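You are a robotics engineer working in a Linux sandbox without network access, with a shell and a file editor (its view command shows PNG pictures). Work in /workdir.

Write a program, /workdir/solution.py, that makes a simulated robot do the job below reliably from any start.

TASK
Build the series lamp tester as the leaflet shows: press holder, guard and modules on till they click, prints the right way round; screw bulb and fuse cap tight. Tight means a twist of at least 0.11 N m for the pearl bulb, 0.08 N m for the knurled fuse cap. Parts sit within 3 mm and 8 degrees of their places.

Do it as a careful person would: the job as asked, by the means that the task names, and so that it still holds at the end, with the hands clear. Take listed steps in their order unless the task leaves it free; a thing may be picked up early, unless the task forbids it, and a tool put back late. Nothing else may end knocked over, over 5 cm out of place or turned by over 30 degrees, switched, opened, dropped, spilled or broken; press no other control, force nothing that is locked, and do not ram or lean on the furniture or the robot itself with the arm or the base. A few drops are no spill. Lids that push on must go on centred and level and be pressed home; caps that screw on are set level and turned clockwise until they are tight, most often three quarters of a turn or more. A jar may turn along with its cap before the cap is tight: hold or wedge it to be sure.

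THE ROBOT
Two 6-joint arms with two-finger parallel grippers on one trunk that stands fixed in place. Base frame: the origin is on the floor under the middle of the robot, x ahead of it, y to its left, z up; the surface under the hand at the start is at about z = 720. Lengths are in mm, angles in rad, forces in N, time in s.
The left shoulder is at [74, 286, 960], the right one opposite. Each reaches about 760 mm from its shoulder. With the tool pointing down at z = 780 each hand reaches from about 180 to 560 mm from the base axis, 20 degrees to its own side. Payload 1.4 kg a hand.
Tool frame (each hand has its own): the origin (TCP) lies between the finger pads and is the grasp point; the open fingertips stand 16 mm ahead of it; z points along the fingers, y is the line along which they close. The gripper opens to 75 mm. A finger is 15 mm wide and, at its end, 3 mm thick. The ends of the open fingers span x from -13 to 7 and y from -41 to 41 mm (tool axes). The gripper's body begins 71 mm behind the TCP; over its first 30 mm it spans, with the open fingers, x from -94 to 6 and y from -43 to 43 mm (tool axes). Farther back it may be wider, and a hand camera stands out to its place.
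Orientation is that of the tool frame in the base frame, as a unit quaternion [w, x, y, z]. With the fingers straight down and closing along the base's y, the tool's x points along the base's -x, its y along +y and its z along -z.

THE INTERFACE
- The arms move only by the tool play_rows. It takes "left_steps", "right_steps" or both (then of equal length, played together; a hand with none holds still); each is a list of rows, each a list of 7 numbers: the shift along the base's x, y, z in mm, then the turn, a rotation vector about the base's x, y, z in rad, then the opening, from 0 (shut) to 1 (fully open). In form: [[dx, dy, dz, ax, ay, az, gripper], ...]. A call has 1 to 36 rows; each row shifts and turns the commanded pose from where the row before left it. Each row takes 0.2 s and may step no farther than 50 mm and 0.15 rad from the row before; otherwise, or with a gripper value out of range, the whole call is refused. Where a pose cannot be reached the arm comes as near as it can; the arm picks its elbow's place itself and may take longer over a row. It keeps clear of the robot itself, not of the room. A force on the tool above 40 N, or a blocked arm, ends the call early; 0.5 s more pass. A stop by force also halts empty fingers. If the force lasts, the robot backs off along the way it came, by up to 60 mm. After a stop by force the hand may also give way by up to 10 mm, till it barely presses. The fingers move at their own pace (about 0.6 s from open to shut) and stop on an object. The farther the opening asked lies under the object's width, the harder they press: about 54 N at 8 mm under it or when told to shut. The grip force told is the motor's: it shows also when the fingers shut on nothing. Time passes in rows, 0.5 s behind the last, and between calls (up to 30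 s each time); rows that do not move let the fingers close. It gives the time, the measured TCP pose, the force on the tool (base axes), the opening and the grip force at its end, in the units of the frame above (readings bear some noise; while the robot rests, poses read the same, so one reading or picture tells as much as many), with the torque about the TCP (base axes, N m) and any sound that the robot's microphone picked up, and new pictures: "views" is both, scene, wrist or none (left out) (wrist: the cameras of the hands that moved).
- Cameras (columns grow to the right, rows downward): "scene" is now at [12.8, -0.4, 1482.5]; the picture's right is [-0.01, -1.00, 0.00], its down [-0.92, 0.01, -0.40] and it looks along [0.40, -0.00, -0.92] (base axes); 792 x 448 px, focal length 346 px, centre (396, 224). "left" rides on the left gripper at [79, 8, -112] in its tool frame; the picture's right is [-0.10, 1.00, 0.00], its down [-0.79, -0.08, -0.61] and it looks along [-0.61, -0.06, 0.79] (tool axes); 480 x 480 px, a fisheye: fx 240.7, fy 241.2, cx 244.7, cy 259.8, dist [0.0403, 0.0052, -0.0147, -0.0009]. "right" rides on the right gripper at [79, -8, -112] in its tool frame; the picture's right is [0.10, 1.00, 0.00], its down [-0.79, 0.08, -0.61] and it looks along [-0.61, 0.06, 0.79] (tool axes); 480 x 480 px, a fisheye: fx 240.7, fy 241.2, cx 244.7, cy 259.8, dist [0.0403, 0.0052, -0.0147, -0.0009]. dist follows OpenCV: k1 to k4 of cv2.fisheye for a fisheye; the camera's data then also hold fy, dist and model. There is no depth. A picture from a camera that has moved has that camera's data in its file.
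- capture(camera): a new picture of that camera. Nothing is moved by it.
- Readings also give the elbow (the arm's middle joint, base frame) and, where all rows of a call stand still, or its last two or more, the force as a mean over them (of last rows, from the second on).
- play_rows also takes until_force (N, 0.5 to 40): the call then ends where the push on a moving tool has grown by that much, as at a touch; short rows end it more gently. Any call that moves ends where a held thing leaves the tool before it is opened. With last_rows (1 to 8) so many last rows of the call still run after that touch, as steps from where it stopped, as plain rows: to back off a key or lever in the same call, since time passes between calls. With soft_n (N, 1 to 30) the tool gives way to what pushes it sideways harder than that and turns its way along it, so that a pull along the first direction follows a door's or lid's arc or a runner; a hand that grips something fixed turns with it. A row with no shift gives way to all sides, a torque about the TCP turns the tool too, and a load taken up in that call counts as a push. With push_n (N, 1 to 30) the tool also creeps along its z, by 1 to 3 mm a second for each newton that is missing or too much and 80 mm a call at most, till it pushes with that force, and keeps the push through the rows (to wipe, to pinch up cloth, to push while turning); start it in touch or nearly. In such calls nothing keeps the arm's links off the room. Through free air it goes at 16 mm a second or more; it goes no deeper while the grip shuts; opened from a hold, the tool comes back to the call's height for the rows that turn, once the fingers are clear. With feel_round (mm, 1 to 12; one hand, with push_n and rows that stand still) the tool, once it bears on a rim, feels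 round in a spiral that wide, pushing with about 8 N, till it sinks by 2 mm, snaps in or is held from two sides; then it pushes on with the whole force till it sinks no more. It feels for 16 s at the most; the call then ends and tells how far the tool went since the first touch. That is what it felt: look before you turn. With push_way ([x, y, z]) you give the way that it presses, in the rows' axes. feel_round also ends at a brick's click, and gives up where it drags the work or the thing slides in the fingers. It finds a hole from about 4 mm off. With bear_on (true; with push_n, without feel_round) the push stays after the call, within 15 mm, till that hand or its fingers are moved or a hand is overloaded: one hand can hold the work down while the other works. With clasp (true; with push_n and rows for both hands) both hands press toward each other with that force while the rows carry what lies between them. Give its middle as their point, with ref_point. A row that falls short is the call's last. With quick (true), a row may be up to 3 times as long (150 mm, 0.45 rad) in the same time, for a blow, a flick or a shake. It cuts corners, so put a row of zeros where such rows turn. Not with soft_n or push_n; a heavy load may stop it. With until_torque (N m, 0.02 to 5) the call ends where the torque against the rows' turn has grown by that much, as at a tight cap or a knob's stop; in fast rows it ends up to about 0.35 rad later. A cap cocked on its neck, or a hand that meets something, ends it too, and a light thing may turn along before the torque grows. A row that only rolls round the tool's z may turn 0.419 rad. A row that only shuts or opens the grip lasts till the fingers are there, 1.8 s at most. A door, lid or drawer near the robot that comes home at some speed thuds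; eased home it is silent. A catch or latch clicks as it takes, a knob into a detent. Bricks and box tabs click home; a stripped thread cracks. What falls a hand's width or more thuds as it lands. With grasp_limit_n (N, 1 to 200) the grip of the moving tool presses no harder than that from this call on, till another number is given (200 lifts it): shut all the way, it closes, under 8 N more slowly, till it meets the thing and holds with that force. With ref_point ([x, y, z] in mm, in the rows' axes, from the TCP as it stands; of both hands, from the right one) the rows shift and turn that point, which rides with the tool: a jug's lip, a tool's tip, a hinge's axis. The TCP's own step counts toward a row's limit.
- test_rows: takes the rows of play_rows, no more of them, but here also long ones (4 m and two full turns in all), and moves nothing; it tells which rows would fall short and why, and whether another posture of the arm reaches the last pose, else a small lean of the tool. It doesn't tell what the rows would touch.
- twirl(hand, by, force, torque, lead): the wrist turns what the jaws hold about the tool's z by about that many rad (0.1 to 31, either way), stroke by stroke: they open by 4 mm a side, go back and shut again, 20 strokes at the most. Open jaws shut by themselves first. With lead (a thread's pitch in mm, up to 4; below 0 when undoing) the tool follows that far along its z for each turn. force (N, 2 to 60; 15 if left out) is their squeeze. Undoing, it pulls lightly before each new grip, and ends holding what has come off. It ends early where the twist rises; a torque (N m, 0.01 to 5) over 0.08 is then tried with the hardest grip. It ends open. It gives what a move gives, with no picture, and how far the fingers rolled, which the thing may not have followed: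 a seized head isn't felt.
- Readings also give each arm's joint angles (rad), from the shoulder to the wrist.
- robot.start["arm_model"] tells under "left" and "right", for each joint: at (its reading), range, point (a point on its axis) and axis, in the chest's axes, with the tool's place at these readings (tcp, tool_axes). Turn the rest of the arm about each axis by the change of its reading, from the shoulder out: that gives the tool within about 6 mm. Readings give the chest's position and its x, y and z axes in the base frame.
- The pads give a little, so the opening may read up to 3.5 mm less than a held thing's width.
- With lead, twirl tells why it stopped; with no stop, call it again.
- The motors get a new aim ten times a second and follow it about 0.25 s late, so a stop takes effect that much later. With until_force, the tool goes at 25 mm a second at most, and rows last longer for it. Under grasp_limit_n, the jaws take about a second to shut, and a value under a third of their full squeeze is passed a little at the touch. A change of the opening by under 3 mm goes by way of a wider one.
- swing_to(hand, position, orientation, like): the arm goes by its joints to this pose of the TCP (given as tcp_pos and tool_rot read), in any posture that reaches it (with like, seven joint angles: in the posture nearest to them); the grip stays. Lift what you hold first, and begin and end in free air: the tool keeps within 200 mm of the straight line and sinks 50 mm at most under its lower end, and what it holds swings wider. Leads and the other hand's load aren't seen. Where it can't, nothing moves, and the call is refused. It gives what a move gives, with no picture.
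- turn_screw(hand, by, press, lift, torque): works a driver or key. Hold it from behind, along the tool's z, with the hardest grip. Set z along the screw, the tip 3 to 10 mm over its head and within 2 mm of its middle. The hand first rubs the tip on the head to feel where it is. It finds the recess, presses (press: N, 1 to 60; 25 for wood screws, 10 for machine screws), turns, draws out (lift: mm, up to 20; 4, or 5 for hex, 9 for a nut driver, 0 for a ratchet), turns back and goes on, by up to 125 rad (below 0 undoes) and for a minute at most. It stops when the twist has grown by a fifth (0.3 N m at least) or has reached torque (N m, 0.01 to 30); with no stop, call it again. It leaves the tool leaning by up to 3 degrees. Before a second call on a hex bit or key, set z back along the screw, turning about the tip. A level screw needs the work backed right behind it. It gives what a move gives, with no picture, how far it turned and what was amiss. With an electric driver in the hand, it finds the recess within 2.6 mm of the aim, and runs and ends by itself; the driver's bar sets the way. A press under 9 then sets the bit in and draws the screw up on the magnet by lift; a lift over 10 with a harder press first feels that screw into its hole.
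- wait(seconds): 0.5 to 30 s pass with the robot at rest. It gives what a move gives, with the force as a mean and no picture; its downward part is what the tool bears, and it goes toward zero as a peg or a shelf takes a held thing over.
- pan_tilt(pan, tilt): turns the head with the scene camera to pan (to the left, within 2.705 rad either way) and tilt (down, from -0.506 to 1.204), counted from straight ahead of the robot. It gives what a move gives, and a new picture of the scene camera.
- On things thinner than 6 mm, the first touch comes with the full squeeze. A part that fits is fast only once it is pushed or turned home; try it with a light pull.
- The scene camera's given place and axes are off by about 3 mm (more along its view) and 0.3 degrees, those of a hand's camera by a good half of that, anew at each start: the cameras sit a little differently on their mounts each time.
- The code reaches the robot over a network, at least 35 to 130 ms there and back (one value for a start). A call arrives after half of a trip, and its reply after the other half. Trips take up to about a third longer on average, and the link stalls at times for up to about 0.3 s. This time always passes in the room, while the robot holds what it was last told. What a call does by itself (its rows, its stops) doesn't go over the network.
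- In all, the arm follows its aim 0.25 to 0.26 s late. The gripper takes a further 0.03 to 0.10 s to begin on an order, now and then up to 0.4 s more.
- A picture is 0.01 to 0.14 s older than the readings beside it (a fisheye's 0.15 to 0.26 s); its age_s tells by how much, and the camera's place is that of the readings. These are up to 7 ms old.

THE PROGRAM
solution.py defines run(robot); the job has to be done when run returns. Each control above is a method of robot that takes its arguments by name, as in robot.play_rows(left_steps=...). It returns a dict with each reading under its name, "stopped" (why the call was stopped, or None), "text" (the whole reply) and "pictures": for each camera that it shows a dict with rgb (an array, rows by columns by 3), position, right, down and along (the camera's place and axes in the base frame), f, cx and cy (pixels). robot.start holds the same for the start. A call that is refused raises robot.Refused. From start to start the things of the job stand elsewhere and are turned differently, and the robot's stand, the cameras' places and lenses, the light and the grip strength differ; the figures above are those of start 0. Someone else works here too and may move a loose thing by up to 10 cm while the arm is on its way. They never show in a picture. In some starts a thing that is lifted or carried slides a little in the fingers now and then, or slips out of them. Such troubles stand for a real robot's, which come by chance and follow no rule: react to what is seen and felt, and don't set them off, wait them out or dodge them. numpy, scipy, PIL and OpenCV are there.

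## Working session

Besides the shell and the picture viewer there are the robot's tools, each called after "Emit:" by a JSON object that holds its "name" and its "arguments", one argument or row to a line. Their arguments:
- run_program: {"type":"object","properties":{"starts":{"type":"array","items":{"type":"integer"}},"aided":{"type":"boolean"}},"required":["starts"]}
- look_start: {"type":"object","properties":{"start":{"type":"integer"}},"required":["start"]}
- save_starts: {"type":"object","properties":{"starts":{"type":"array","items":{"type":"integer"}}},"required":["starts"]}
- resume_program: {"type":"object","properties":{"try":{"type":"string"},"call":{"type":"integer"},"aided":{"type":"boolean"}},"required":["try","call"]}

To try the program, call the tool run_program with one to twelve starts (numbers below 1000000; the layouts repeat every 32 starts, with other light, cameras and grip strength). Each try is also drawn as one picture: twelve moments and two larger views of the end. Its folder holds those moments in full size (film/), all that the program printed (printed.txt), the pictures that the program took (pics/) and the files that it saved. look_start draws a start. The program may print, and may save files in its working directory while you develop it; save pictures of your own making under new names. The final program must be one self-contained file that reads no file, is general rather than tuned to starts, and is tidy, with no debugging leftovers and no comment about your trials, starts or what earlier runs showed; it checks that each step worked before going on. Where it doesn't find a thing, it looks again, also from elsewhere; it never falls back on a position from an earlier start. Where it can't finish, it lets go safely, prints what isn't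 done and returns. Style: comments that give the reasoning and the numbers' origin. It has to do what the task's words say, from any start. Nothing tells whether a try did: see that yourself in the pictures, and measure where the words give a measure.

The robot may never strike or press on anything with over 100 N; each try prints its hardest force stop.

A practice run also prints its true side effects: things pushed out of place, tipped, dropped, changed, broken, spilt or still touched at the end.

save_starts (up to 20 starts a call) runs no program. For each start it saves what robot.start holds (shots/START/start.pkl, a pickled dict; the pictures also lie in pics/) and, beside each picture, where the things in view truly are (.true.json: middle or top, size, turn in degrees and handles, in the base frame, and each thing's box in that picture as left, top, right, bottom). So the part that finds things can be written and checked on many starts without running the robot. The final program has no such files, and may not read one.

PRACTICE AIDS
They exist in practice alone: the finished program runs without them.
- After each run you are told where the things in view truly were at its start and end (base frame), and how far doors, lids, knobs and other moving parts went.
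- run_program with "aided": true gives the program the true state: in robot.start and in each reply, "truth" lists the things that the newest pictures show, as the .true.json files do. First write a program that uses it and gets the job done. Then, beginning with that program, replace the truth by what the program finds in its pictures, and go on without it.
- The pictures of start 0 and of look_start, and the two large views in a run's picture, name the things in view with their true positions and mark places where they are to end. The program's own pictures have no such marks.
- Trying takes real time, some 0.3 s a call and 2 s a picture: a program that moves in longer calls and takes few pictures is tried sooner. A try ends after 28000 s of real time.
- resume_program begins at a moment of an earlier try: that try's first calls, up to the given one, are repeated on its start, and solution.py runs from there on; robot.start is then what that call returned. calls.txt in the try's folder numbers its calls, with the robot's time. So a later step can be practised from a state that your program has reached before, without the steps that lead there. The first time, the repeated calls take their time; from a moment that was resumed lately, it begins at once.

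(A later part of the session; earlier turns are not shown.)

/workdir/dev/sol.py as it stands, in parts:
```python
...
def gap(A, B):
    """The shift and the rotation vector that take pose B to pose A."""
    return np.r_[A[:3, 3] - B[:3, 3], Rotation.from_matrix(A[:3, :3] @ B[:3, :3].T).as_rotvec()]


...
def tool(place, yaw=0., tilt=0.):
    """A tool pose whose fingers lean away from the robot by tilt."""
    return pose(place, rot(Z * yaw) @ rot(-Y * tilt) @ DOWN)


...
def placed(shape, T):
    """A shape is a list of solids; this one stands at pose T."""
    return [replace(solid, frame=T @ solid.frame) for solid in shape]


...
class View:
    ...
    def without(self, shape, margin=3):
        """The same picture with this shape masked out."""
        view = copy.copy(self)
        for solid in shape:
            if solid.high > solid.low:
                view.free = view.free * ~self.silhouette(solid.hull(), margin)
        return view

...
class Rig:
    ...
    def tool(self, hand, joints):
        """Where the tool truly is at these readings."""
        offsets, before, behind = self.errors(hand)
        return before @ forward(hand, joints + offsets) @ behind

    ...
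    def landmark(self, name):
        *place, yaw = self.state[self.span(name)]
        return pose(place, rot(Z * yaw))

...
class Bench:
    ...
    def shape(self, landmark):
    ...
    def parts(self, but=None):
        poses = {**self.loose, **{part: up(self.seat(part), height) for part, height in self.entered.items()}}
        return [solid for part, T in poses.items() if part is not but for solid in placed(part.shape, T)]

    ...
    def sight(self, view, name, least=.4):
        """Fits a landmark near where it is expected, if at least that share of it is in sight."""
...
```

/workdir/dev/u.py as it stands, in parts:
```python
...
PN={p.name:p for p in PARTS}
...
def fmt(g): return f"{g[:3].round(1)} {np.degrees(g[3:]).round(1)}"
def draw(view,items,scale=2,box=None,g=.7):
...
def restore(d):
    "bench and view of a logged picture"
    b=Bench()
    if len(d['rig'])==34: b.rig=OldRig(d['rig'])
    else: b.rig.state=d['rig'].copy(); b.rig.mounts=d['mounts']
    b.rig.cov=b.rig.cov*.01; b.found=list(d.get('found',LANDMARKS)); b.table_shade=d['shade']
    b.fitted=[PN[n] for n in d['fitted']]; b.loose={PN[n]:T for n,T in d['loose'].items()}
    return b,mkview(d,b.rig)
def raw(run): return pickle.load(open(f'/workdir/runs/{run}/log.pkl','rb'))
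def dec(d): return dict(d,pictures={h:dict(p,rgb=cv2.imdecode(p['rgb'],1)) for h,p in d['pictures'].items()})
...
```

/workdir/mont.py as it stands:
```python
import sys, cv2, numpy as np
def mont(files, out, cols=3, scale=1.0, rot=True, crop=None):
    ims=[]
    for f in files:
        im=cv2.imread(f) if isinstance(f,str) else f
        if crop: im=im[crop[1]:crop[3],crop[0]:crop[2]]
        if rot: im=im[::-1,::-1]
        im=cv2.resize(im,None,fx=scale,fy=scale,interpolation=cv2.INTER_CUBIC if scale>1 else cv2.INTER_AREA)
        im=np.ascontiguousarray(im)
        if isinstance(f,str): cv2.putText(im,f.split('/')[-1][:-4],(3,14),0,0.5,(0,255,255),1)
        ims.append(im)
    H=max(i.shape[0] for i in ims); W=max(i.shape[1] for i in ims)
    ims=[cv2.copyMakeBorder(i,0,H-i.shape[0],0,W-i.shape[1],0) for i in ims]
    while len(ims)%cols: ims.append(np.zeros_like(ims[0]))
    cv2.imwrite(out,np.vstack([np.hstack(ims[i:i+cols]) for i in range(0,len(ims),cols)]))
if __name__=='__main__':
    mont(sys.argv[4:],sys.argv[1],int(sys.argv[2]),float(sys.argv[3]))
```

```bash
cd /workdir; export OPENBLAS_NUM_THREADS=1; cat dev/h4.py; timeout 300 python3 dev/h4.py 020; cat dev/u.py; cat dev/wrap.py; cat dev/t8.py
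```

```text
import glob,re,sys,numpy as np,collections
np.set_printoptions(precision=1,suppress=True,linewidth=200)
R=collections.defaultdict(list)
for f in sum((glob.glob(f'/workdir/runs/{a}*/dbg.txt') for a in sys.argv[1:]),[]):
    for l in open(f):
        m=re.match(r'\d+ t\d+ (STUCK|offset) ([a-z ]+) \[(.*?)\] \[(.*?)\] \| true \[(.*?)\] yaw \S+ tilt (\d+)',l)
        if m and int(m[6])<3: R[m[2],m[1]].append(np.r_[np.fromstring(m[3],sep=' '),np.fromstring(m[5],sep=' ')])
for k,v in sorted(R.items()):
    v=np.array(v); e=v[:,:3]-v[:,3:]
    print(k,len(v),'est-true',e.mean(0),e.std(0),*(('true z',v[:,5],'r',np.hypot(v[:,3],v[:,4])) if k[1]=='STUCK' else ()))
('bulb', 'offset') 13 est-true [1.7 0.9 0.2] [2.9 1.6 0.8]
('fuse', 'offset') 27 est-true [ 0.2 -0.7  0.4] [0.4 0.8 0.6]
('fuse cap', 'STUCK') 12 est-true [-1.9 -1.6  0.8] [2.5 2.1 1.5] true z [12. 16. 15.  8. 16.  8. 11. 16. 16. 13. 12. 16.] r [ 1.4 10.3  3.6  2.8  5.8  4.1  5.  12.   5.   1.4  3.   5.4]
('fuse cap', 'offset') 41 est-true [-1.2 -0.8  0.6] [2.2 1.7 1.6]
('guard', 'offset') 17 est-true [-0.3 -0.5 -0.3] [0.8 0.6 0.9]
('lamp holder', 'offset') 35 est-true [-0.6 -0.1 -0.6] [0.7 1.  0.6]
('outlet', 'offset') 33 est-true [ 0.4 -0.2  0.4] [0.6 0.4 0.6]
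('switch', 'offset') 18 est-true [0.8 0.2 0.1] [0.7 0.5 0.7]
('voltmeter', 'offset') 27 est-true [ 0.4 -0.1  0.5] [0.5 0.3 0.7]
import sys,pickle,glob,time; sys.path.insert(0,'/workdir')
from mont import mont
from sol import *
np.set_printoptions(linewidth=200,suppress=True,precision=2)
def load(run):
    log=pickle.load(open(f'/workdir/runs/{run}/log.pkl','rb'))
    for d in log:
        for c,p in d['pictures'].items(): p['rgb']=cv2.imdecode(p['rgb'],1)
    return log
def qread(d,h):
    w,x,y,z=d[h+'_tool_rot']; return inverse(h,pose(d[h+'_tcp_pos'],Rotation.from_quat([x,y,z,w]).as_matrix()))
def mkview(d,rig,h=None):
    h=h or d['hand']; return View(d['pictures'][h],h,qread(d,h),max(14,d[h+'_grip_width']),rig)
TN={'voltmeter':'voltmeter','switch':'switch module','outlet':'outlet module','fuse':'beige fuse','fuse cap':'knurled fuse cap','lamp holder':'lamp holder','bulb':'pearl bulb','guard':'bulb guard','case':'tester case','left pad':'lamp parts pad','right pad':'module pad','leaflet':'lamp tester leaflet'}
PN={p.name:p for p in PARTS}
def truths(log):
    T={}
    for d in log:
        for t in d.get('truth') or []: T.setdefault(t['name'],t)
    return {k:T[n] for k,n in TN.items() if n in T}
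def tpose(n,t):
    R=rot(Z*np.radians(t['yaw']+90)); c=t['centre'][:2]
    if n=='case': return pose(c+[770],R)
    if 'pad' in n: return pose(c+[t['foot_top_z'][1]],R)
    if n=='leaflet': return pose(c+[720],R)@pose([-96,0,0])
    return pose(c+[t['foot_top_z'][0]],R)
def fmt(g): return f"{g[:3].round(1)} {np.degrees(g[3:]).round(1)}"
def draw(view,items,scale=2,box=None,g=.7):
    im=cv2.resize((255*(view.lens['rgb'][...,::-1]/255.)**g).astype(np.uint8),None,fx=scale,fy=scale,interpolation=cv2.INTER_CUBIC)
    for shape,T in items:
        p=view.edges(shape,T)[1]
        for q,m in zip(p,view.sees(p)):
            if np.all(abs(q)<2000): cv2.circle(im,tuple(int(a) for a in np.round(((q+.5)*scale-.5)*16)),10,(0,255,255) if m else (255,0,0),-1,cv2.LINE_AA,4)
    if box:
        c=np.round((p.min(0)+p.max(0))/2*scale).astype(int); r=int(box*scale)
        im=cv2.copyMakeBorder(im,r,r,r,r,0)[max(0,c[1]):max(0,c[1])+2*r,max(0,c[0]):max(0,c[0])+2*r]
    return im
SURVEYS=sorted(p.split('/')[-1] for p in glob.glob('/workdir/runs/014_*'))+['013_start%d'%k for k in (7,8,10,11,13,24)]
def survey(run):
    log=load(run); rig=Rig()
    L=[d for d in log if d['tag']=='survey' and d['hand'] in d['pictures']]
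    if run<'014': keep=L
    else: keep=[d for d,e in zip(L,L[1:]+[None]) if e is None or e['hand']!=d['hand'] or np.linalg.norm(np.subtract(e[e['hand']+'_tcp_pos'],d[d['hand']+'_tcp_pos']))>30]
    return rig,[mkview(d,rig) for d in keep],truths(log)

class OldRig(Rig):
    def __init__(s,old):
        super().__init__(); s.old=old; s.state[28:]=old[18:]; s.mounts={h:mount(h)@pose(old[9*i+6:9*i+9]) for i,h in enumerate(SIDE)}
        for i in (0,1): s.state[14*i:14*i+14]=np.r_[old[9*i:9*i+6],np.zeros(8)]
def restore(d):
    "bench and view of a logged picture"
    b=Bench()
    if len(d['rig'])==34: b.rig=OldRig(d['rig'])
    else: b.rig.state=d['rig'].copy(); b.rig.mounts=d['mounts']
    b.rig.cov=b.rig.cov*.01; b.found=list(d.get('found',LANDMARKS)); b.table_shade=d['shade']
    b.fitted=[PN[n] for n in d['fitted']]; b.loose={PN[n]:T for n,T in d['loose'].items()}
    return b,mkview(d,b.rig)
def raw(run): return pickle.load(open(f'/workdir/runs/{run}/log.pkl','rb'))
def dec(d): return dict(d,pictures={h:dict(p,rgb=cv2.imdecode(p['rgb'],1)) for h,p in d['pictures'].items()})
def crop(view,items,scale=5,r=55,g=.6,at=None):
    c=view.project(carry(items[0][1],Z*16) if at is None else at); M=np.array([[scale,0,(r-c[0])*scale],[0,scale,(r-c[1])*scale]])
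    im=cv2.warpAffine((255*(view.lens['rgb'][...,::-1]/255.)**g).astype(np.uint8),M,(2*r*scale,2*r*scale),flags=cv2.INTER_CUBIC)
    for shape,T in items:
        p=view.edges(shape,T)[1]
        for q,m in zip(p,view.sees(p)):
            if np.all(abs(q)<2000): cv2.circle(im,tuple(int(a) for a in np.round((M@[*q,1])*16)),14,(0,255,255) if m else (255,0,0),-1,cv2.LINE_AA,4)
    return im
"dev wrapper: logs calls (with truth) while the program itself never sees the truth"
import pickle,time,cv2,sys,os
class Proxy:
    def __init__(s,robot):
        s._r=robot; s.Refused=robot.Refused; s.log=[]; s.truth={}; s.tag=''; s.t0=time.time(); s.extra=lambda:{}
        s.start=s._note('start',{},robot.start)
    def _note(s,fn,kw,r):
        for t in r.get('truth') or []: s.truth[t['name']]=t
        d={k:v for k,v in r.items() if k not in('pictures','arm_model','text')}
        hand=next((h for h in('left','right') if h+'_steps' in kw),None)
        notes=[l for l in r.get('text','').split('\n') if not l.startswith(('time_s','left','right','chest','head','stops so far'))]
        d.update(tag=s.tag,hand=hand,fn=fn,kw=kw,notes=notes,wall=time.time()-s.t0,cpu=time.process_time(),**s.extra())
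        d['pictures']={c:dict(p,rgb=cv2.imencode('.png',p['rgb'])[1]) for c,p in (r.get('pictures') or {}).items() if fn!='start'}
        s.log.append(d); s.last=d
        if fn!='start' and (r.get('stopped') or notes): print(f'   [{len(s.log)-1} {s.tag}]',r.get('stopped'),notes)
        return {k:v for k,v in r.items() if k!='truth'}
    def play_rows(s,**kw): return s._note('play_rows',kw,s._r.play_rows(**kw))
    def save(s): pickle.dump(s.log,open('log.pkl','wb'))
TN={'voltmeter':'voltmeter','switch':'switch module','outlet':'outlet module','fuse':'beige fuse','fuse cap':'knurled fuse cap','lamp holder':'lamp holder','bulb':'pearl bulb','guard':'bulb guard'}
def trial(sol,robot,only=None,body=None,cheat=False,drops=0,tries=5):
    "runs the job with logging; prints the estimates against the truth (in the case's frame)"
    import numpy as np, functools, traceback
    np.set_printoptions(linewidth=200,suppress=True,precision=2); cv2.setNumThreads(1)
    out=sys.stdout; sys.stdout=open('dbg.txt','w',buffering=1)
    start=int(os.getcwd().split('start')[-1])
    if isinstance(only,dict): only=only.get(start)
    if isinstance(drops,dict): drops=drops.get(start,0)
    if isinstance(only,str): only=[p.name for i,p in enumerate(sol.PARTS) if str(i) in only]
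    r=Proxy(robot); job=sol.Job(r); b=job.bench
    r.extra=lambda:dict(rig=b.rig.state.copy(),held={a.hand:(a.part.name,a.held) for a in job.arms if a.part},fitted=[p.name for p in b.fitted],loose={p.name:T for p,T in b.loose.items()},shade=b.table_shade,mounts=b.rig.mounts,found=list(b.found),entered={p.name:h for p,h in b.entered.items()})
    def dbg(what,part,T,*a):
        s=''
        t=part and r.truth.get(TN[part.name]); c=r.truth.get('tester case')
        if t and c:
            R=sol.rot(sol.Z*np.radians(c['yaw']+90)); p=R.T@(np.array([*t['centre'][:2],t['foot_top_z'][0]])-[*c['centre'][:2],770])
            s=f"| true {(p-part.seat).round(0)} yaw {(t['yaw']-c['yaw']+180)%360-180:.0f} tilt {t['tilt']}"
            if T is not None and what in('survey','close','print','at'):
                E=sol.inv(b.rig.landmark('case'))@T; s=f"| err {(E[:3,3]-p).round(1)} yaw {(np.degrees(sol.yaw_of(E))-t['yaw']+c['yaw']+180)%360-180:.0f} tilt {np.degrees(np.arccos(min(1,E[2,2]))):.0f}/{t['tilt']}"
        print(f"{len(r.log)-1} t{r.last['time_s']:.0f} {what}",part.name if part else '',*a,s,flush=True)
    sol.dbg=dbg
    if cheat:
        real=b.search
        def search(views,part,tumbled=False,*a):
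            t=r.truth.get(TN[part.name]); c=r.truth.get('tester case')
            if len(views)==1 or not t: return real(views,part,tumbled,*a)
            C=sol.pose([*c['centre'][:2],770],sol.rot(sol.Z*np.radians(c['yaw']+90)))
            T=b.rig.landmark('case')@sol.inv(C)@sol.pose([*t['centre'][:2],t['foot_top_z'][0]],sol.rot(sol.Z*np.radians(t['yaw']+90)))
            if t['tilt']<2: return .9,T
            return real(views,part,True,T) if tumbled or part.name not in dropped[-1:] else (0,None)
        b.search=search
    dropped=[]
    if drops:
        import random; rnd=random.Random(start); play=sol.Arm.play
        left={p.name:(drops if isinstance(drops,int) else drops.count(str(i))) for i,p in enumerate(sol.PARTS)}
        def dropping(arm,path,*a,**k):
            if arm.part and left[arm.part.name] and len(path)>5 and rnd.random()<.8:
                name=arm.part.name; left[name]-=1; dropped.append(name); play(arm,path[:rnd.randint(2,len(path))],still=0)
                dbg('DROP',arm.part,None,(arm.pose@arm.held)[:3,3].round()); arm.part=None
                arm.opening=arm.gripped+20; play(arm,[],still=3); arm.opening=0; play(arm,[],still=2)
                raise sol.Trouble(f'the {name} was dropped on purpose')
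            return play(arm,path,*a,**k)
        sol.Arm.play=dropping
    for name in 'survey approach fetch set_down insert go_in press_home let_go check press screw'.split():
        def wrap(f,name=name):
            def g(*a,**k):
                old=r.tag; r.tag=name
                try: return f(*a,**k)
                finally: r.tag=old
            return g
        setattr(job,name,wrap(getattr(job,name)))
    try:
        if body: body(job,r)
        elif only:
            job.survey(sol.PARTS[0])
            for p in sol.PARTS:
                if p.name in only:
                    job.planner.failed=[]
                    for k in range(tries):
                        try:
                            if k: job.survey(p)
                            if k>2 and job.carrier: job.set_down(job.carrier, job.planner.destination(job.carrier, job.taken_at, home=False)[0])
                            job.install(p); print('FITTED',p.name); break
                        except sol.Trouble as e: print('TROUBLE',e)
                    else:
                        print('GIVEN UP',p.name)
                        if job.carrier or p in sol.PARTS[3:]: break
                        b.entered={}
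        else: job.build()
        job.finish()
    except Exception: traceback.print_exc(file=sys.stdout)
    finally:
        print('DONE',len(b.fitted),'sim',r.last['time_s'],'wall',round(time.time()-r.t0),'cpu',round(time.process_time()),'MB',__import__('resource').getrusage(0).ru_maxrss//1024); r.save()
        sys.stdout=out; print('fitted',len(b.fitted))
from u import *
ims=[]
for a in sys.argv[1:]:
    run,n,ks=a.split(':'); log=raw(run); p=PN[n]
    for k in map(int,ks.split(',')):
        b,v=restore(dec(dict(log[k],rig=log[k+1]['rig']))); tr={t['name']:t for d in log[:k+1] for t in d.get('truth') or []}
        D=b.rig.landmark('case')@inv(tpose('case',tr['tester case'])); t=tr[TN[n]]
        ims.append(crop(v,[],scale=3,r=60,g=.8,at=carry(D,t['centre'])))
mont(ims,'/workdir/v/a.png',4)
```

```bash
cd /workdir; sed -n '/the fuse cap is fitted/,/the lamp holder is fitted/p' runs/020_start111/dbg.txt | cut -c1-170 | grep -v survey; echo; sed -n '/the fuse cap is fitted/,/the lamp holder is fitted/p' runs/020_start109/dbg.txt | cut -c1-170| grep -v survey;  echo; sed -n '/the lamp holder is fitted/,/the bulb is fitted/p' runs/020_start105/dbg.txt | cut -c1-170| grep -v survey
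```

```text
the fuse cap is fitted
266 t615 close lamp holder 0.54 | err [ 0.3 -0.9  0.4] yaw -0 tilt 1/0
269 t621 at lamp holder 0.75/223 moved [ 0.2  3.  -1.3] [0.4 0.3 0. ] arm off [ 0.1 -2.   1.6] [-0.6 -0.5 -0.2] | err [ 0.5  2.1 -0.9] yaw -0 tilt 0/0
272 t628 width  left 38.1 tilt 30 
273 t629 to  True [578.  20. 752.] [0. 0. 1.] 
the case is not where it was; looking again
293 t671 to  True [576.  20. 752.] [0. 0. 1.] 
the case is not where it was; looking again
315 t757 in hand  0.64/169 [ 0.6 -1.   1.2] [-0.5 -0.5  0. ] 
322 t769 close lamp holder 0.49 | err [ 2.9  0.3 -2. ] yaw -2 tilt 0/0
325 t776 at lamp holder 0.69/224 moved [-0.1  0.4 -0.4] [0.2 0.3 0. ] arm off [ 1.2 -0.3  3.2] [-0.7 -0.7  0. ] | err [ 2.8  0.7 -2.4] yaw -2 tilt 0/0
327 t780 width  left 38.7 tilt 30 
328 t781 to  True [576.  20. 752.] [0. 0. 1.] 
330 t788 in hand  0.60/178 [0.9 0.6 0.6] [-0.2 -0.2 -0. ] 
330 t788 offset lamp holder [ 0.2 -1.7 54.6] [-0.7 -1.3 -0.3] | true [ 0. -2. 55.] yaw 17 tilt 1
the case is not where it was; looking again
358 t865 in hand  0.67/179 [0.  0.3 0.2] [ 0.  -0.2 -0. ] 
365 t876 close lamp holder 0.51 | err [ 2.  -0.  -1.2] yaw -3 tilt 0/0
368 t883 at lamp holder 0.75/208 moved [ 0.6  0.2 -1.1] [0.4 0.3 0. ] arm off [-0.8 -0.9  4.9] [-0.7 -0.6 -0.1] | err [ 2.6  0.2 -2.3] yaw -3 tilt 0/0
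370 t888 width  left 38.4 tilt 30 
371 t889 to  True [576.  20. 752.] [0. 0. 1.] 
373 t895 in hand  0.61/183 [0.4 0.1 0.5] [ 0.1 -0.  -0. ] 
373 t895 offset lamp holder [ 0.8 -3.9 53.9] [-0.5 -1.3 -0.2] | true [ 1. -4. 54.] yaw 18 tilt 1
the case is not where it was; looking again
399 t969 in hand  0.66/180 [ 0.4 -0.1  0.6] [-0.8 -0.9 -0. ] 
409 t990 close lamp holder 0.53 | err [ 2.   0.3 -2.6] yaw -5 tilt 0/0
412 t997 at lamp holder 0.73/223 moved [-0.7  0.6  0.6] [-0.1  0.2  0. ] arm off [ 0.6 -1.5  3.1] [-0.3 -0.6  0.1] | err [ 1.3  0.8 -2. ] yaw -5 tilt 0/0
414 t1001 width  left 38.9 tilt 30 
415 t1002 to  True [575.  20. 752.] [0. 0. 1.] 
417 t1008 in hand  0.64/179 [ 0.3 -0.   0.6] [ 0.4 -0.   0. ] 
417 t1008 offset lamp holder [-0.8 -5.2 53.3] [-0.2 -1.2 -0.2] | true [-1. -5. 53.] yaw 19 tilt 2
423 t1023 in hand  0.64/179 [-0.   0.1  0. ] [ 0.1 -0.1 -0. ] 
423 t1023 offset lamp holder [-0.6  0.8 14.4] [0.  0.  0.2] | true [ 0.  1. 16.] yaw 20 tilt 0
the case is not where it was; looking again
445 t1088 in hand  0.64/178 [ 0.4 -0.1  0.5] [-0.5 -0.8 -0. ] 
452 t1099 close lamp holder 0.51 | err [ 2.7  0.3 -1.8] yaw -6 tilt 0/0
455 t1105 at lamp holder 0.71/224 moved [-1.  -0.1 -0.2] [0.  0.1 0. ] arm off [1.  0.8 2.9] [-0.4 -0.4 -0.1] | err [ 1.7  0.3 -2. ] yaw -6 tilt 0/0
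458 t1113 width  left 38.7 tilt 30 
459 t1114 to  True [576.  21. 752.] [0. 0. 1.] 
463 t1122 in hand  0.68/177 [0.6 0.9 0.2] [ 0.1  0.6 -0. ] 
463 t1122 offset lamp holder [-1.9 -1.9 51.8] [-0.2 -0.4 -0.3] | true [-1. -2. 52.] yaw 20 tilt 1
the case is not where it was; looking again
490 t1193 in hand  0.67/177 [ 0.4 -0.1  0.4] [-0.6 -0.8 -0. ] 
497 t1204 close lamp holder 0.54 | err [ 2.4  0.8 -1.1] yaw -7 tilt 0/0
500 t1211 at lamp holder 0.70/219 moved [ 0.4  0.4 -0.9] [0.2 0.1 0. ] arm off [ 0.4 -3.1  6.7] [-0.9 -0.7 -0. ] | err [ 2.9  1.2 -2. ] yaw -7 tilt 0/0
502 t1216 width  left 38.7 tilt 31 
503 t1216 to  True [576.  21. 752.] [0. 0. 1.] 
505 t1223 in hand  0.62/182 [ 0.2 -0.5  0.7] [-0.  -0.4 -0. ] 
505 t1223 offset lamp holder [-5.7 -1.8 38. ] [-0.  -0.3 -0.6] | true [-5. -2. 39.] yaw 21 tilt 1
the case is not where it was; looking again
531 t1293 in hand  0.68/179 [ 0.3 -0.1  0.4] [-0.7 -0.7 -0. ] 
541 t1313 close lamp holder 0.53 | err [ 1.8  0.6 -1.8] yaw -8 tilt 0/0
544 t1320 at lamp holder 0.71/224 moved [-0.4  0.1 -0.1] [-0.  0.  0.] arm off [ 0.7 -1.   2.5] [-0.4 -0.6 -0.1] | err [ 1.4  0.7 -1.9] yaw -8 tilt 0/0
546 t1324 width  left 38.8 tilt 30 
547 t1325 to  True [575.  20. 752.] [0. 0. 1.] 
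549 t1332 in hand  0.65/176 [0.5 0.  0.5] [-0.1  0.1  0. ] 
549 t1332 offset lamp holder [-4.3 -1.8 36.9] [ 0.   0.2 -0.2] | true [-4. -2. 38.] yaw 23 tilt 1
555 t1346 in hand  0.72/180 [-1.   0.4 -0.2] [0.5 1.5 0. ] 
555 t1346 offset lamp holder [-0.6  1.  18.5] [0.5 1.7 0.1] | true [ 1.  0. 20.] yaw 23 tilt 0
556 t1348 went  [-1.2 -1.4  8.7] [ 0.   0.2 -0.2] 
556 t1348 went  [-1.2 -1.4  8.7] [ 0.   0.2 -0.2] 
556 t1348 went  [-1.2 -1.4  8.7] [ 0.   0.2 -0.2] 
557 t1349 went  [-0.6  1.1  0.3] [-0.   0.1 -0.1] 
   [558 press_home] None ['heard: snap']
558 t1351 push  8 True 805.2 
562 t1356 check lamp holder 0.64/140 merit 0.60 [-0.2 -0.3 -2. ] [ 0.   0.1 -0. ] | true [0. 0. 0.] yaw 23 tilt 0
the lamp holder is fitted

the fuse cap is fitted
262 t669 close lamp holder 0.69 | err [-0.6  1.  -0.1] yaw -18 tilt 1/0
265 t676 at lamp holder 0.89/235 moved [-0.   2.6 -0.2] [ 0.6  0.  -0. ] arm off [-1.6 -1.6  0.9] [-0.8  0.1  0.2] | err [-0.6  3.6 -0.3] yaw -18 tilt 1/0
268 t684 width  left 38.3 tilt 24 
269 t685 to  True [528. -32. 752.] [0. 0. 1.] 
271 t692 in hand  0.70/186 [ 0.6 -1.4  0.5] [-0.3 -0.4 -0. ] 
271 t692 offset lamp holder [-4.4 -0.2 38.9] [-0.  -0.2 -0.2] | true [-4. -1. 39.] yaw 48 tilt 1
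277 t706 in hand  0.85/179 [-0.2  0.2 -0.1] [ 0.5  0.5 -0. ] 
277 t706 offset lamp holder [-0.7 -4.6 16.6] [ 0.5  0.2 -0.2] | true [ 0. -3. 18.] yaw 48 tilt 1
282 t719 in hand  0.91/179 [ 0.1 -0.   0.1] [-0.1 -0.2 -0. ] 
282 t719 offset lamp holder [-1.4  0.2 19.4] [0.4 0.3 0.3] | true [ 0.  3. 19.] yaw 48 tilt 1
the case is not where it was; looking again
305 t769 to  True [527. -31. 752.] [0. 0. 1.] 
307 t796 in hand  0.68/178 [-0.2  0.1 -0. ] [0.1 0.2 0. ] 
307 t796 offset lamp holder [-2.5  3.  41.6] [ 0.   0.3 -0.1] | true [-1.  3. 42.] yaw 48 tilt 1
310 t802 in hand  0.78/178 [-0.1  0.  -0. ] [0.  0.1 0. ] 
310 t802 offset lamp holder [-0.  -3.3 18.2] [ 0.2 -0.5  0.1] | true [ 0. -1. 20.] yaw 48 tilt 1
315 t815 in hand  0.84/178 [ 0.1 -0.1  0.1] [-0.1 -0.2  0. ] 
315 t815 offset lamp holder [-2.1 -0.3 17.8] [ 0.2  0.4 -0.1] | true [-1.  3. 18.] yaw 47 tilt 1
the case is not where it was; looking again
338 t880 in hand  0.82/179 [-0.   0.1 -0. ] [ 0.1  0.  -0. ] 
346 t900 close lamp holder 0.54 | err [ 0.7 -0.7 -2. ] yaw -17 tilt 0/0
349 t908 at lamp holder 0.66/256 moved [-0.7 -1.   0.6] [ 0.  -0.1  0. ] arm off [-2.   0.4 -0.9] [-0.1  0.2  0. ] | err [-0.  -1.7 -1.4] yaw -17 tilt 1/0
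351 t913 width  right 38.5 tilt 18 
352 t914 to  True [525. -32. 752.] [0. 0. 1.] 
354 t921 in hand  0.86/207 [-1.3  0.7 -0.3] [-0.5 -0.  -0. ] 
354 t921 offset lamp holder [-3.8  3.1 44.2] [-0.7 -0.1  0.1] | true [-3.  3. 45.] yaw -44 tilt 1
359 t932 in hand  0.85/207 [ 0.1 -0.3  0. ] [-0.3 -0.1  0. ] 
359 t932 offset lamp holder [ 0.9 -1.4 20.4] [-0.4 -0.  -0.1] | true [ 1. -1. 21.] yaw -44 tilt 1
364 t946 in hand  0.83/207 [-0.2 -0.1  0.1] [-0.   0.1  0. ] 
364 t946 offset lamp holder [ 0.5  1.1 23.4] [ 0.2 -0.1 -0.2] | true [ 1.  1. 24.] yaw -44 tilt 0
369 t960 in hand  0.85/208 [ 0.  -0.1 -0.1] [-0.2  0.1  0. ] 
369 t960 offset lamp holder [-0.6 -0.1 18.5] [-0.3  0.3  0. ] | true [ 0.  0. 19.] yaw -44 tilt 0
370 t961 went  [-0.4 -0.   7.2] [-0.1  0.   0.1] 
370 t961 went  [-0.4 -0.   7.2] [-0.1  0.   0.1] 
370 t961 went  [-0.4 -0.   7.2] [-0.1  0.   0.1] 
   [371 go_in] None ['heard: snap']
371 t963 went  [-0.5 -0.  -1.8] [-0.1 -0.2  0. ] 
375 t968 check lamp holder 0.80/132 merit 0.54 [-0.5 -0.1 -1. ] [ 0.  -0.1 -0. ] | true [0. 0. 0.] yaw -44 tilt 0
the lamp holder is fitted

the lamp holder is fitted
315 t763 close bulb 0.41 | err [-0.9  1.5 -0.3] yaw -169 tilt 1/0
318 t769 at bulb 0.75/134 moved [-1.1 -1.6 -0.8] [-0.9  0.7  0.1] arm off [-0.4 -0.1  2.2] [ 0.5 -0.9 -0. ] | err [-2.  -0.1 -1.1] yaw -169 tilt 2/0
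321 t778 width  right 43.1 tilt 29 
322 t779 to  True [ 626. -131.  786.] [0. 0. 1.] 
325 t786 in hand  0.83/69 [ 7.8  2.8 -0.8] [ 2.9 -5.   0.2] 
325 t786 offset bulb [ 5.5  5.4 50.6] [ 3.3 -5.3  0.3] | true [-1.  3. 50.] yaw -146 tilt 3
a pose is out of reach; looking again
344 t825 to  False [ 340. -300.  720.] [0. 0. 1.] 
346 t848 in hand  0.73/101 [ 0.3 -0.2  0.1] [-0.3 -1.   0. ] 
353 t860 close bulb 0.41 | err [-0.   0.2  1. ] yaw -168 tilt 2/0
356 t866 at bulb 0.71/134 moved [-0.5 -2.1 -2.3] [-1.1  0.7  0.1] arm off [-1.8  0.1  0.4] [ 0.8 -0.3 -0. ] | err [-0.5 -1.9 -1.3] yaw -168 tilt 3/0
358 t872 width  right 43.0 tilt 30 
359 t873 to  True [ 625. -131.  786.] [0. 0. 1.] 
362 t880 in hand  0.62/100 [-0.3  1.4  0.4] [0.2 0.7 0. ] 
362 t880 offset bulb [-1.1  2.6 48.9] [0.5 0.4 0.2] | true [-1.  3. 48.] yaw -132 tilt 3
366 t890 in hand  0.87/61 [-8.9 -3.5  0.5] [-4.2 11.7  0.2] 
366 t890 offset bulb [-10.2  -2.3  24.8] [-4.  12.1  0.3] | true [-1.  2. 24.] yaw -132 tilt 3
372 t906 in hand  0.65/94 [ 0.3 -0.1  0.2] [-0.3  0.2 -0. ] 
372 t906 offset bulb [ 1.1 -1.7 28. ] [-0.3  0.2 -0.1] | true [ 1.  0. 24.] yaw -132 tilt 13
377 t919 in hand  0.66/94 [ 0.2 -0.  -0. ] [-0.3  0.2 -0. ] 
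377 t919 offset bulb [ 0.6  0.6 28.6] [-0.2  0.1  0.1] | true [ 1.  2. 25.] yaw -132 tilt 13
378 t921 went  [ 0.5  0.3 18.8] [ 0.2 -0.4  0.1] 
378 t921 went  [ 0.5  0.3 18.8] [ 0.2 -0.4  0.1] 
378 t921 went  [ 0.5  0.3 18.8] [ 0.2 -0.4  0.1] 
379 t922 went  [ 1.2  2.1 18. ] [ 0.2 -0.9 -0. ] 
380 t923 in hand  0.84/101 [-6.9 -2.6  0.3] [-2.6  7.3  0.3] 
380 t923 STUCK bulb [-4.1 -1.  19.8] [-2.3  6.3  0.3] | true [ 1.  2. 16.] yaw -132 tilt 13
387 t938 in hand  0.56/101 [ 0.6 -0.   0.7] [-0.2  0.4 -0. ] 
387 t938 offset bulb [ 0.3  0.3 26.5] [-0.3  0.6  0.1] | true [ 1.  2. 20.] yaw -133 tilt 19
388 t940 went  [ 1.6  1.3 20.1] [ 0.3 -0.5 -0.1] 
389 t943 went  [-7.2 -4.1 13.2] [-1.   2.  -0.2] 
389 t943 went  [-7.2 -4.1 13.2] [-1.   2.  -0.2] 
390 t944 in hand  0.41/101 [ 0.1  0.1 -0.4] [-0.  -0.4 -0. ] 
390 t944 STUCK bulb [-8.8 -4.6 12.7] [-1.1  1.6 -0.3] | true [-8. -3.  7.] yaw -133 tilt 17
398 t962 in hand  0.58/101 [ 0.2 -0.3  0.3] [-0.2  0.2  0. ] 
398 t962 offset bulb [-1.5 -0.7 26.5] [-0.3  0.2  0.1] | true [ 0.  1. 20.] yaw -133 tilt 19
the case is not where it was; looking again
424 t1033 in hand  0.42/101 [-1.1 -0.3 -1.1] [ 1.1  0.1 -0. ] 
431 t1045 close bulb 0.04 | err [ -7.3 -27.5  12.9] yaw 106 tilt 0/78
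the bulb is not where it was; looking again
452 t1121 close bulb 0.28 | err [ 7.5 35.7 27.6] yaw 3 tilt 80/78
455 t1132 at bulb 0.70/128 moved [ 0.2 -0.6 -0.3] [-0.5  0.1 -0.1] arm off [ 1.2  0.6 -0.1] [ 0.3 -0.5  0. ] | err [ 7.8 35.2 27.3] yaw 3 tilt 79/78
456 t1134 width  right 42.7 tilt 38 
457 t1135 to  True [ 625. -131.  786.] [0. 0. 1.] 
459 t1146 in hand  0.85/66 [ 8.   0.1 -0. ] [ -1.1 -11.3  -0.2] 
459 t1146 offset bulb [ 7.8 -1.3 45.8] [ -0.9 -10.9  -0.2] | true [ 0. -1. 45.] yaw -13 tilt 2
464 t1159 in hand  0.85/100 [-0.2 -0.2 -0. ] [-0.2  0.2  0. ] 
464 t1159 offset bulb [-1.1  0.8 27.1] [-0.4  0.3  0.1] | true [-1.  1. 23.] yaw -12 tilt 11
465 t1161 went  [ 2.   0.  15.7] [ 0.2 -0.8 -0.1] 
465 t1161 went  [ 2.   0.  15.7] [ 0.2 -0.8 -0.1] 
465 t1161 went  [ 2.   0.  15.7] [ 0.2 -0.8 -0.1] 
466 t1162 in hand  0.79/97 [-2.8 -0.3  0. ] [-0.1  3.   0.1] 
466 t1162 STUCK bulb [-0.2  0.8 15. ] [-0.1  2.1  0.1] | true [ 2.  1. 11.] yaw -12 tilt 10
474 t1179 in hand  0.87/98 [1.8 0.3 0.1] [ 0.  -1.5 -0. ] 
474 t1179 offset bulb [-0.7 -0.6 23.2] [ 0.1 -1.  -0. ] | true [-2. -1. 20.] yaw -13 tilt 8
476 t1184 in hand  0.89/98 [ 0.5 -0.1 -0.1] [-0.2 -0.4 -0. ] 
476 t1184 offset bulb [ 0.7  0.4 25.6] [-0.2 -0.3  0.2] | true [ 0.  1. 22.] yaw -12 tilt 9
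477 t1186 went  [ 1.7 -0.2 13.8] [ 0.2 -0.5  0. ] 
477 t1186 went  [ 1.7 -0.2 13.8] [ 0.2 -0.5  0. ] 
477 t1186 went  [ 1.7 -0.2 13.8] [ 0.2 -0.5  0. ] 
478 t1187 went  [4.  0.7 9.8] [ 0.2 -1.3 -0.3] 
482 t1192 check bulb 0.72/53 merit 0.58 [-0.1  0.1  8.3] [-0. -0.  0.] | true [0. 0. 9.] yaw -14 tilt 0
484 t1198 check bulb 0.77/57 merit 0.64 [-0.1  0.2  8.8] [-0. -0.  0.] | true [0. 0. 9.] yaw -14 tilt 0
486 t1203 width  right 42.8 tilt 42 
487 t1207 stroke bulb True 1.57 of 1.57 h 8.8 w 42.3 12.7 [0.09, -0.12, 0.05] | true [0. 0. 8.] yaw -103 tilt 0
490 t1216 width  right 42.4 tilt 43 
491 t1220 stroke bulb True 1.56 of 1.57 h 7.9 w 42.5 12.9 [0.02, 0.02, 0.06] | true [0. 0. 7.] yaw 167 tilt 0
494 t1228 width  right 42.4 tilt 43 
495 t1233 stroke bulb True 1.57 of 1.57 h 7.0 w 42.4 11.3 [-0.03, -0.01, 0.07] | true [0. 0. 6.] yaw 78 tilt 0
498 t1241 width  right 43.0 tilt 42 
499 t1246 stroke bulb True 1.56 of 1.57 h 6.1 w 43.0 11.3 [-0.1, 0.07, 0.07] | true [0. 0. 5.] yaw -12 tilt 0
502 t1253 width  right 42.6 tilt 42 
503 t1258 stroke bulb True 1.56 of 1.57 h 5.2 w 42.6 12.5 [-0.08, 0.09, 0.03] | true [0. 0. 5.] yaw -101 tilt 0
506 t1265 width  right 43.1 tilt 42 
507 t1270 stroke bulb True 1.56 of 1.57 h 4.3 w 43.1 13.0 [-0.09, 0.05, 0.05] | true [0. 0. 4.] yaw 170 tilt 0
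510 t1278 width  right 42.7 tilt 42 
511 t1283 stroke bulb True 1.56 of 1.57 h 3.4 w 42.7 12.0 [-0.14, 0.1, 0.07] | true [0. 0. 3.] yaw 80 tilt 0
514 t1291 width  right 43.1 tilt 42 
515 t1296 stroke bulb True 1.56 of 1.57 h 2.6 w 43.1 12.5 [-0.01, -0.02, 0.04] | true [0. 0. 2.] yaw -9 tilt 0
518 t1305 width  right 42.7 tilt 42 
519 t1310 stroke bulb True 1.57 of 1.57 h 1.7 w 42.7 12.1 [0.16, -0.08, 0.07] | true [0. 0. 1.] yaw -99 tilt 0
522 t1318 width  right 42.7 tilt 42 
   [523 screw] stopped in row 19 (right hand): the torque grew by the amount asked; the commanded pose is now the measured one ['stopped in row 19 (right hand): the torqu
523 t1324 stroke bulb False 1.54 of 1.57 h 0.8 w 42.7 13.5 [0.04, 0.0, -0.08] | true [0. 0. 0.] yaw 173 tilt 0
526 t1332 width  right 42.7 tilt 42 
   [527 screw] stopped in row 3 (right hand): the torque grew by the amount asked; the commanded pose is now the measured one ['stopped in row 3 (right hand): the torque 
527 t1333 stroke bulb False 0.13 of 1.57 h 0 w 42.7 12.5 [0.19, 0.02, -0.24] | true [0. 0. 0.] yaw 168 tilt 0
532 t1338 check bulb 0.83/53 merit 0.65 [-0.   0.1 -0.2] [-0. -0.  0.] | true [0. 0. 0.] yaw 168 tilt 0
the bulb is fitted
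```

```bash
cd /workdir; export OPENBLAS_NUM_THREADS=1; cat > dev/i1.py <<'E'
from u import *
ims=[]
for a in sys.argv[1:]:
    run,ks=a.split(':'); log=raw(run)
    print([ (k,d['tag']) for k,d in enumerate(log) if d['pictures'] and d['tag']=='insert'])
    for k in map(int,ks.split(',')):
        while not log[k]['pictures']: k+=1
        d=dec(log[k]); b,v=restore(d); h=d['hand']; n,held=d['held'][h]; p=PN[n]
        T=b.rig.tool(h,v.joints)@held
        m=v.without(placed(p.shape,T),6)
        f=b.sight(m,'case',.15); print(k,f.score,f.count,fmt(gap(f.pose,b.rig.landmark('case'))))
        ims.append(draw(m.without(b.parts()),[(b.shape('case'),f.pose)],2))
mont(ims,'/workdir/v/a.png',2)
E
cd dev; python3 i1.py 020_start111:274,331 020_start109:283,316
```

```text
[(47, 'insert'), (50, 'insert'), (54, 'insert'), (74, 'insert'), (77, 'insert'), (80, 'insert'), (99, 'insert'), (101, 'insert'), (118, 'insert'), (124, 'insert'), (129, 'insert'), (133, 'insert'), (149, 'insert'), (153, 'insert'), (155, 'insert'), (163, 'insert'), (167, 'insert'), (174, 'insert'), (194, 'insert'), (200, 'insert'), (201, 'insert'), (275, 'insert'), (295, 'insert'), (330, 'insert'), (336, 'insert'), (373, 'insert'), (379, 'insert'), (417, 'insert'), (423, 'insert'), (425, 'insert'), (461, 'insert'), (462, 'insert'), (463, 'insert'), (469, 'insert'), (505, 'insert'), (511, 'insert'), (549, 'insert'), (555, 'insert'), (574, 'insert'), (579, 'insert'), (644, 'insert'), (648, 'insert')]
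275 0.7336769759450171 582 [-0.4  3.   2.7] [-0.2  0.4 -0.1]
336 0.7070707070707071 594 [0.6 4.3 3.1] [-0.4  0.8 -0.3]
[(50, 'insert'), (52, 'insert'), (69, 'insert'), (75, 'insert'), (80, 'insert'), (100, 'insert'), (102, 'insert'), (107, 'insert'), (112, 'insert'), (131, 'insert'), (135, 'insert'), (139, 'insert'), (144, 'insert'), (149, 'insert'), (165, 'insert'), (171, 'insert'), (190, 'insert'), (194, 'insert'), (197, 'insert'), (201, 'insert'), (271, 'insert'), (277, 'insert'), (282, 'insert'), (286, 'insert'), (287, 'insert'), (307, 'insert'), (310, 'insert'), (315, 'insert'), (317, 'insert'), (354, 'insert'), (359, 'insert'), (364, 'insert'), (369, 'insert'), (387, 'insert'), (393, 'insert'), (396, 'insert'), (463, 'insert'), (469, 'insert')]
286 0.7441016333938294 551 [-0.4  1.1  1. ] [-0.3  0.3 -0.1]
317 0.7513812154696132 543 [0.8 2.2 1.1] [-0.2  0.3 -0.1]
```

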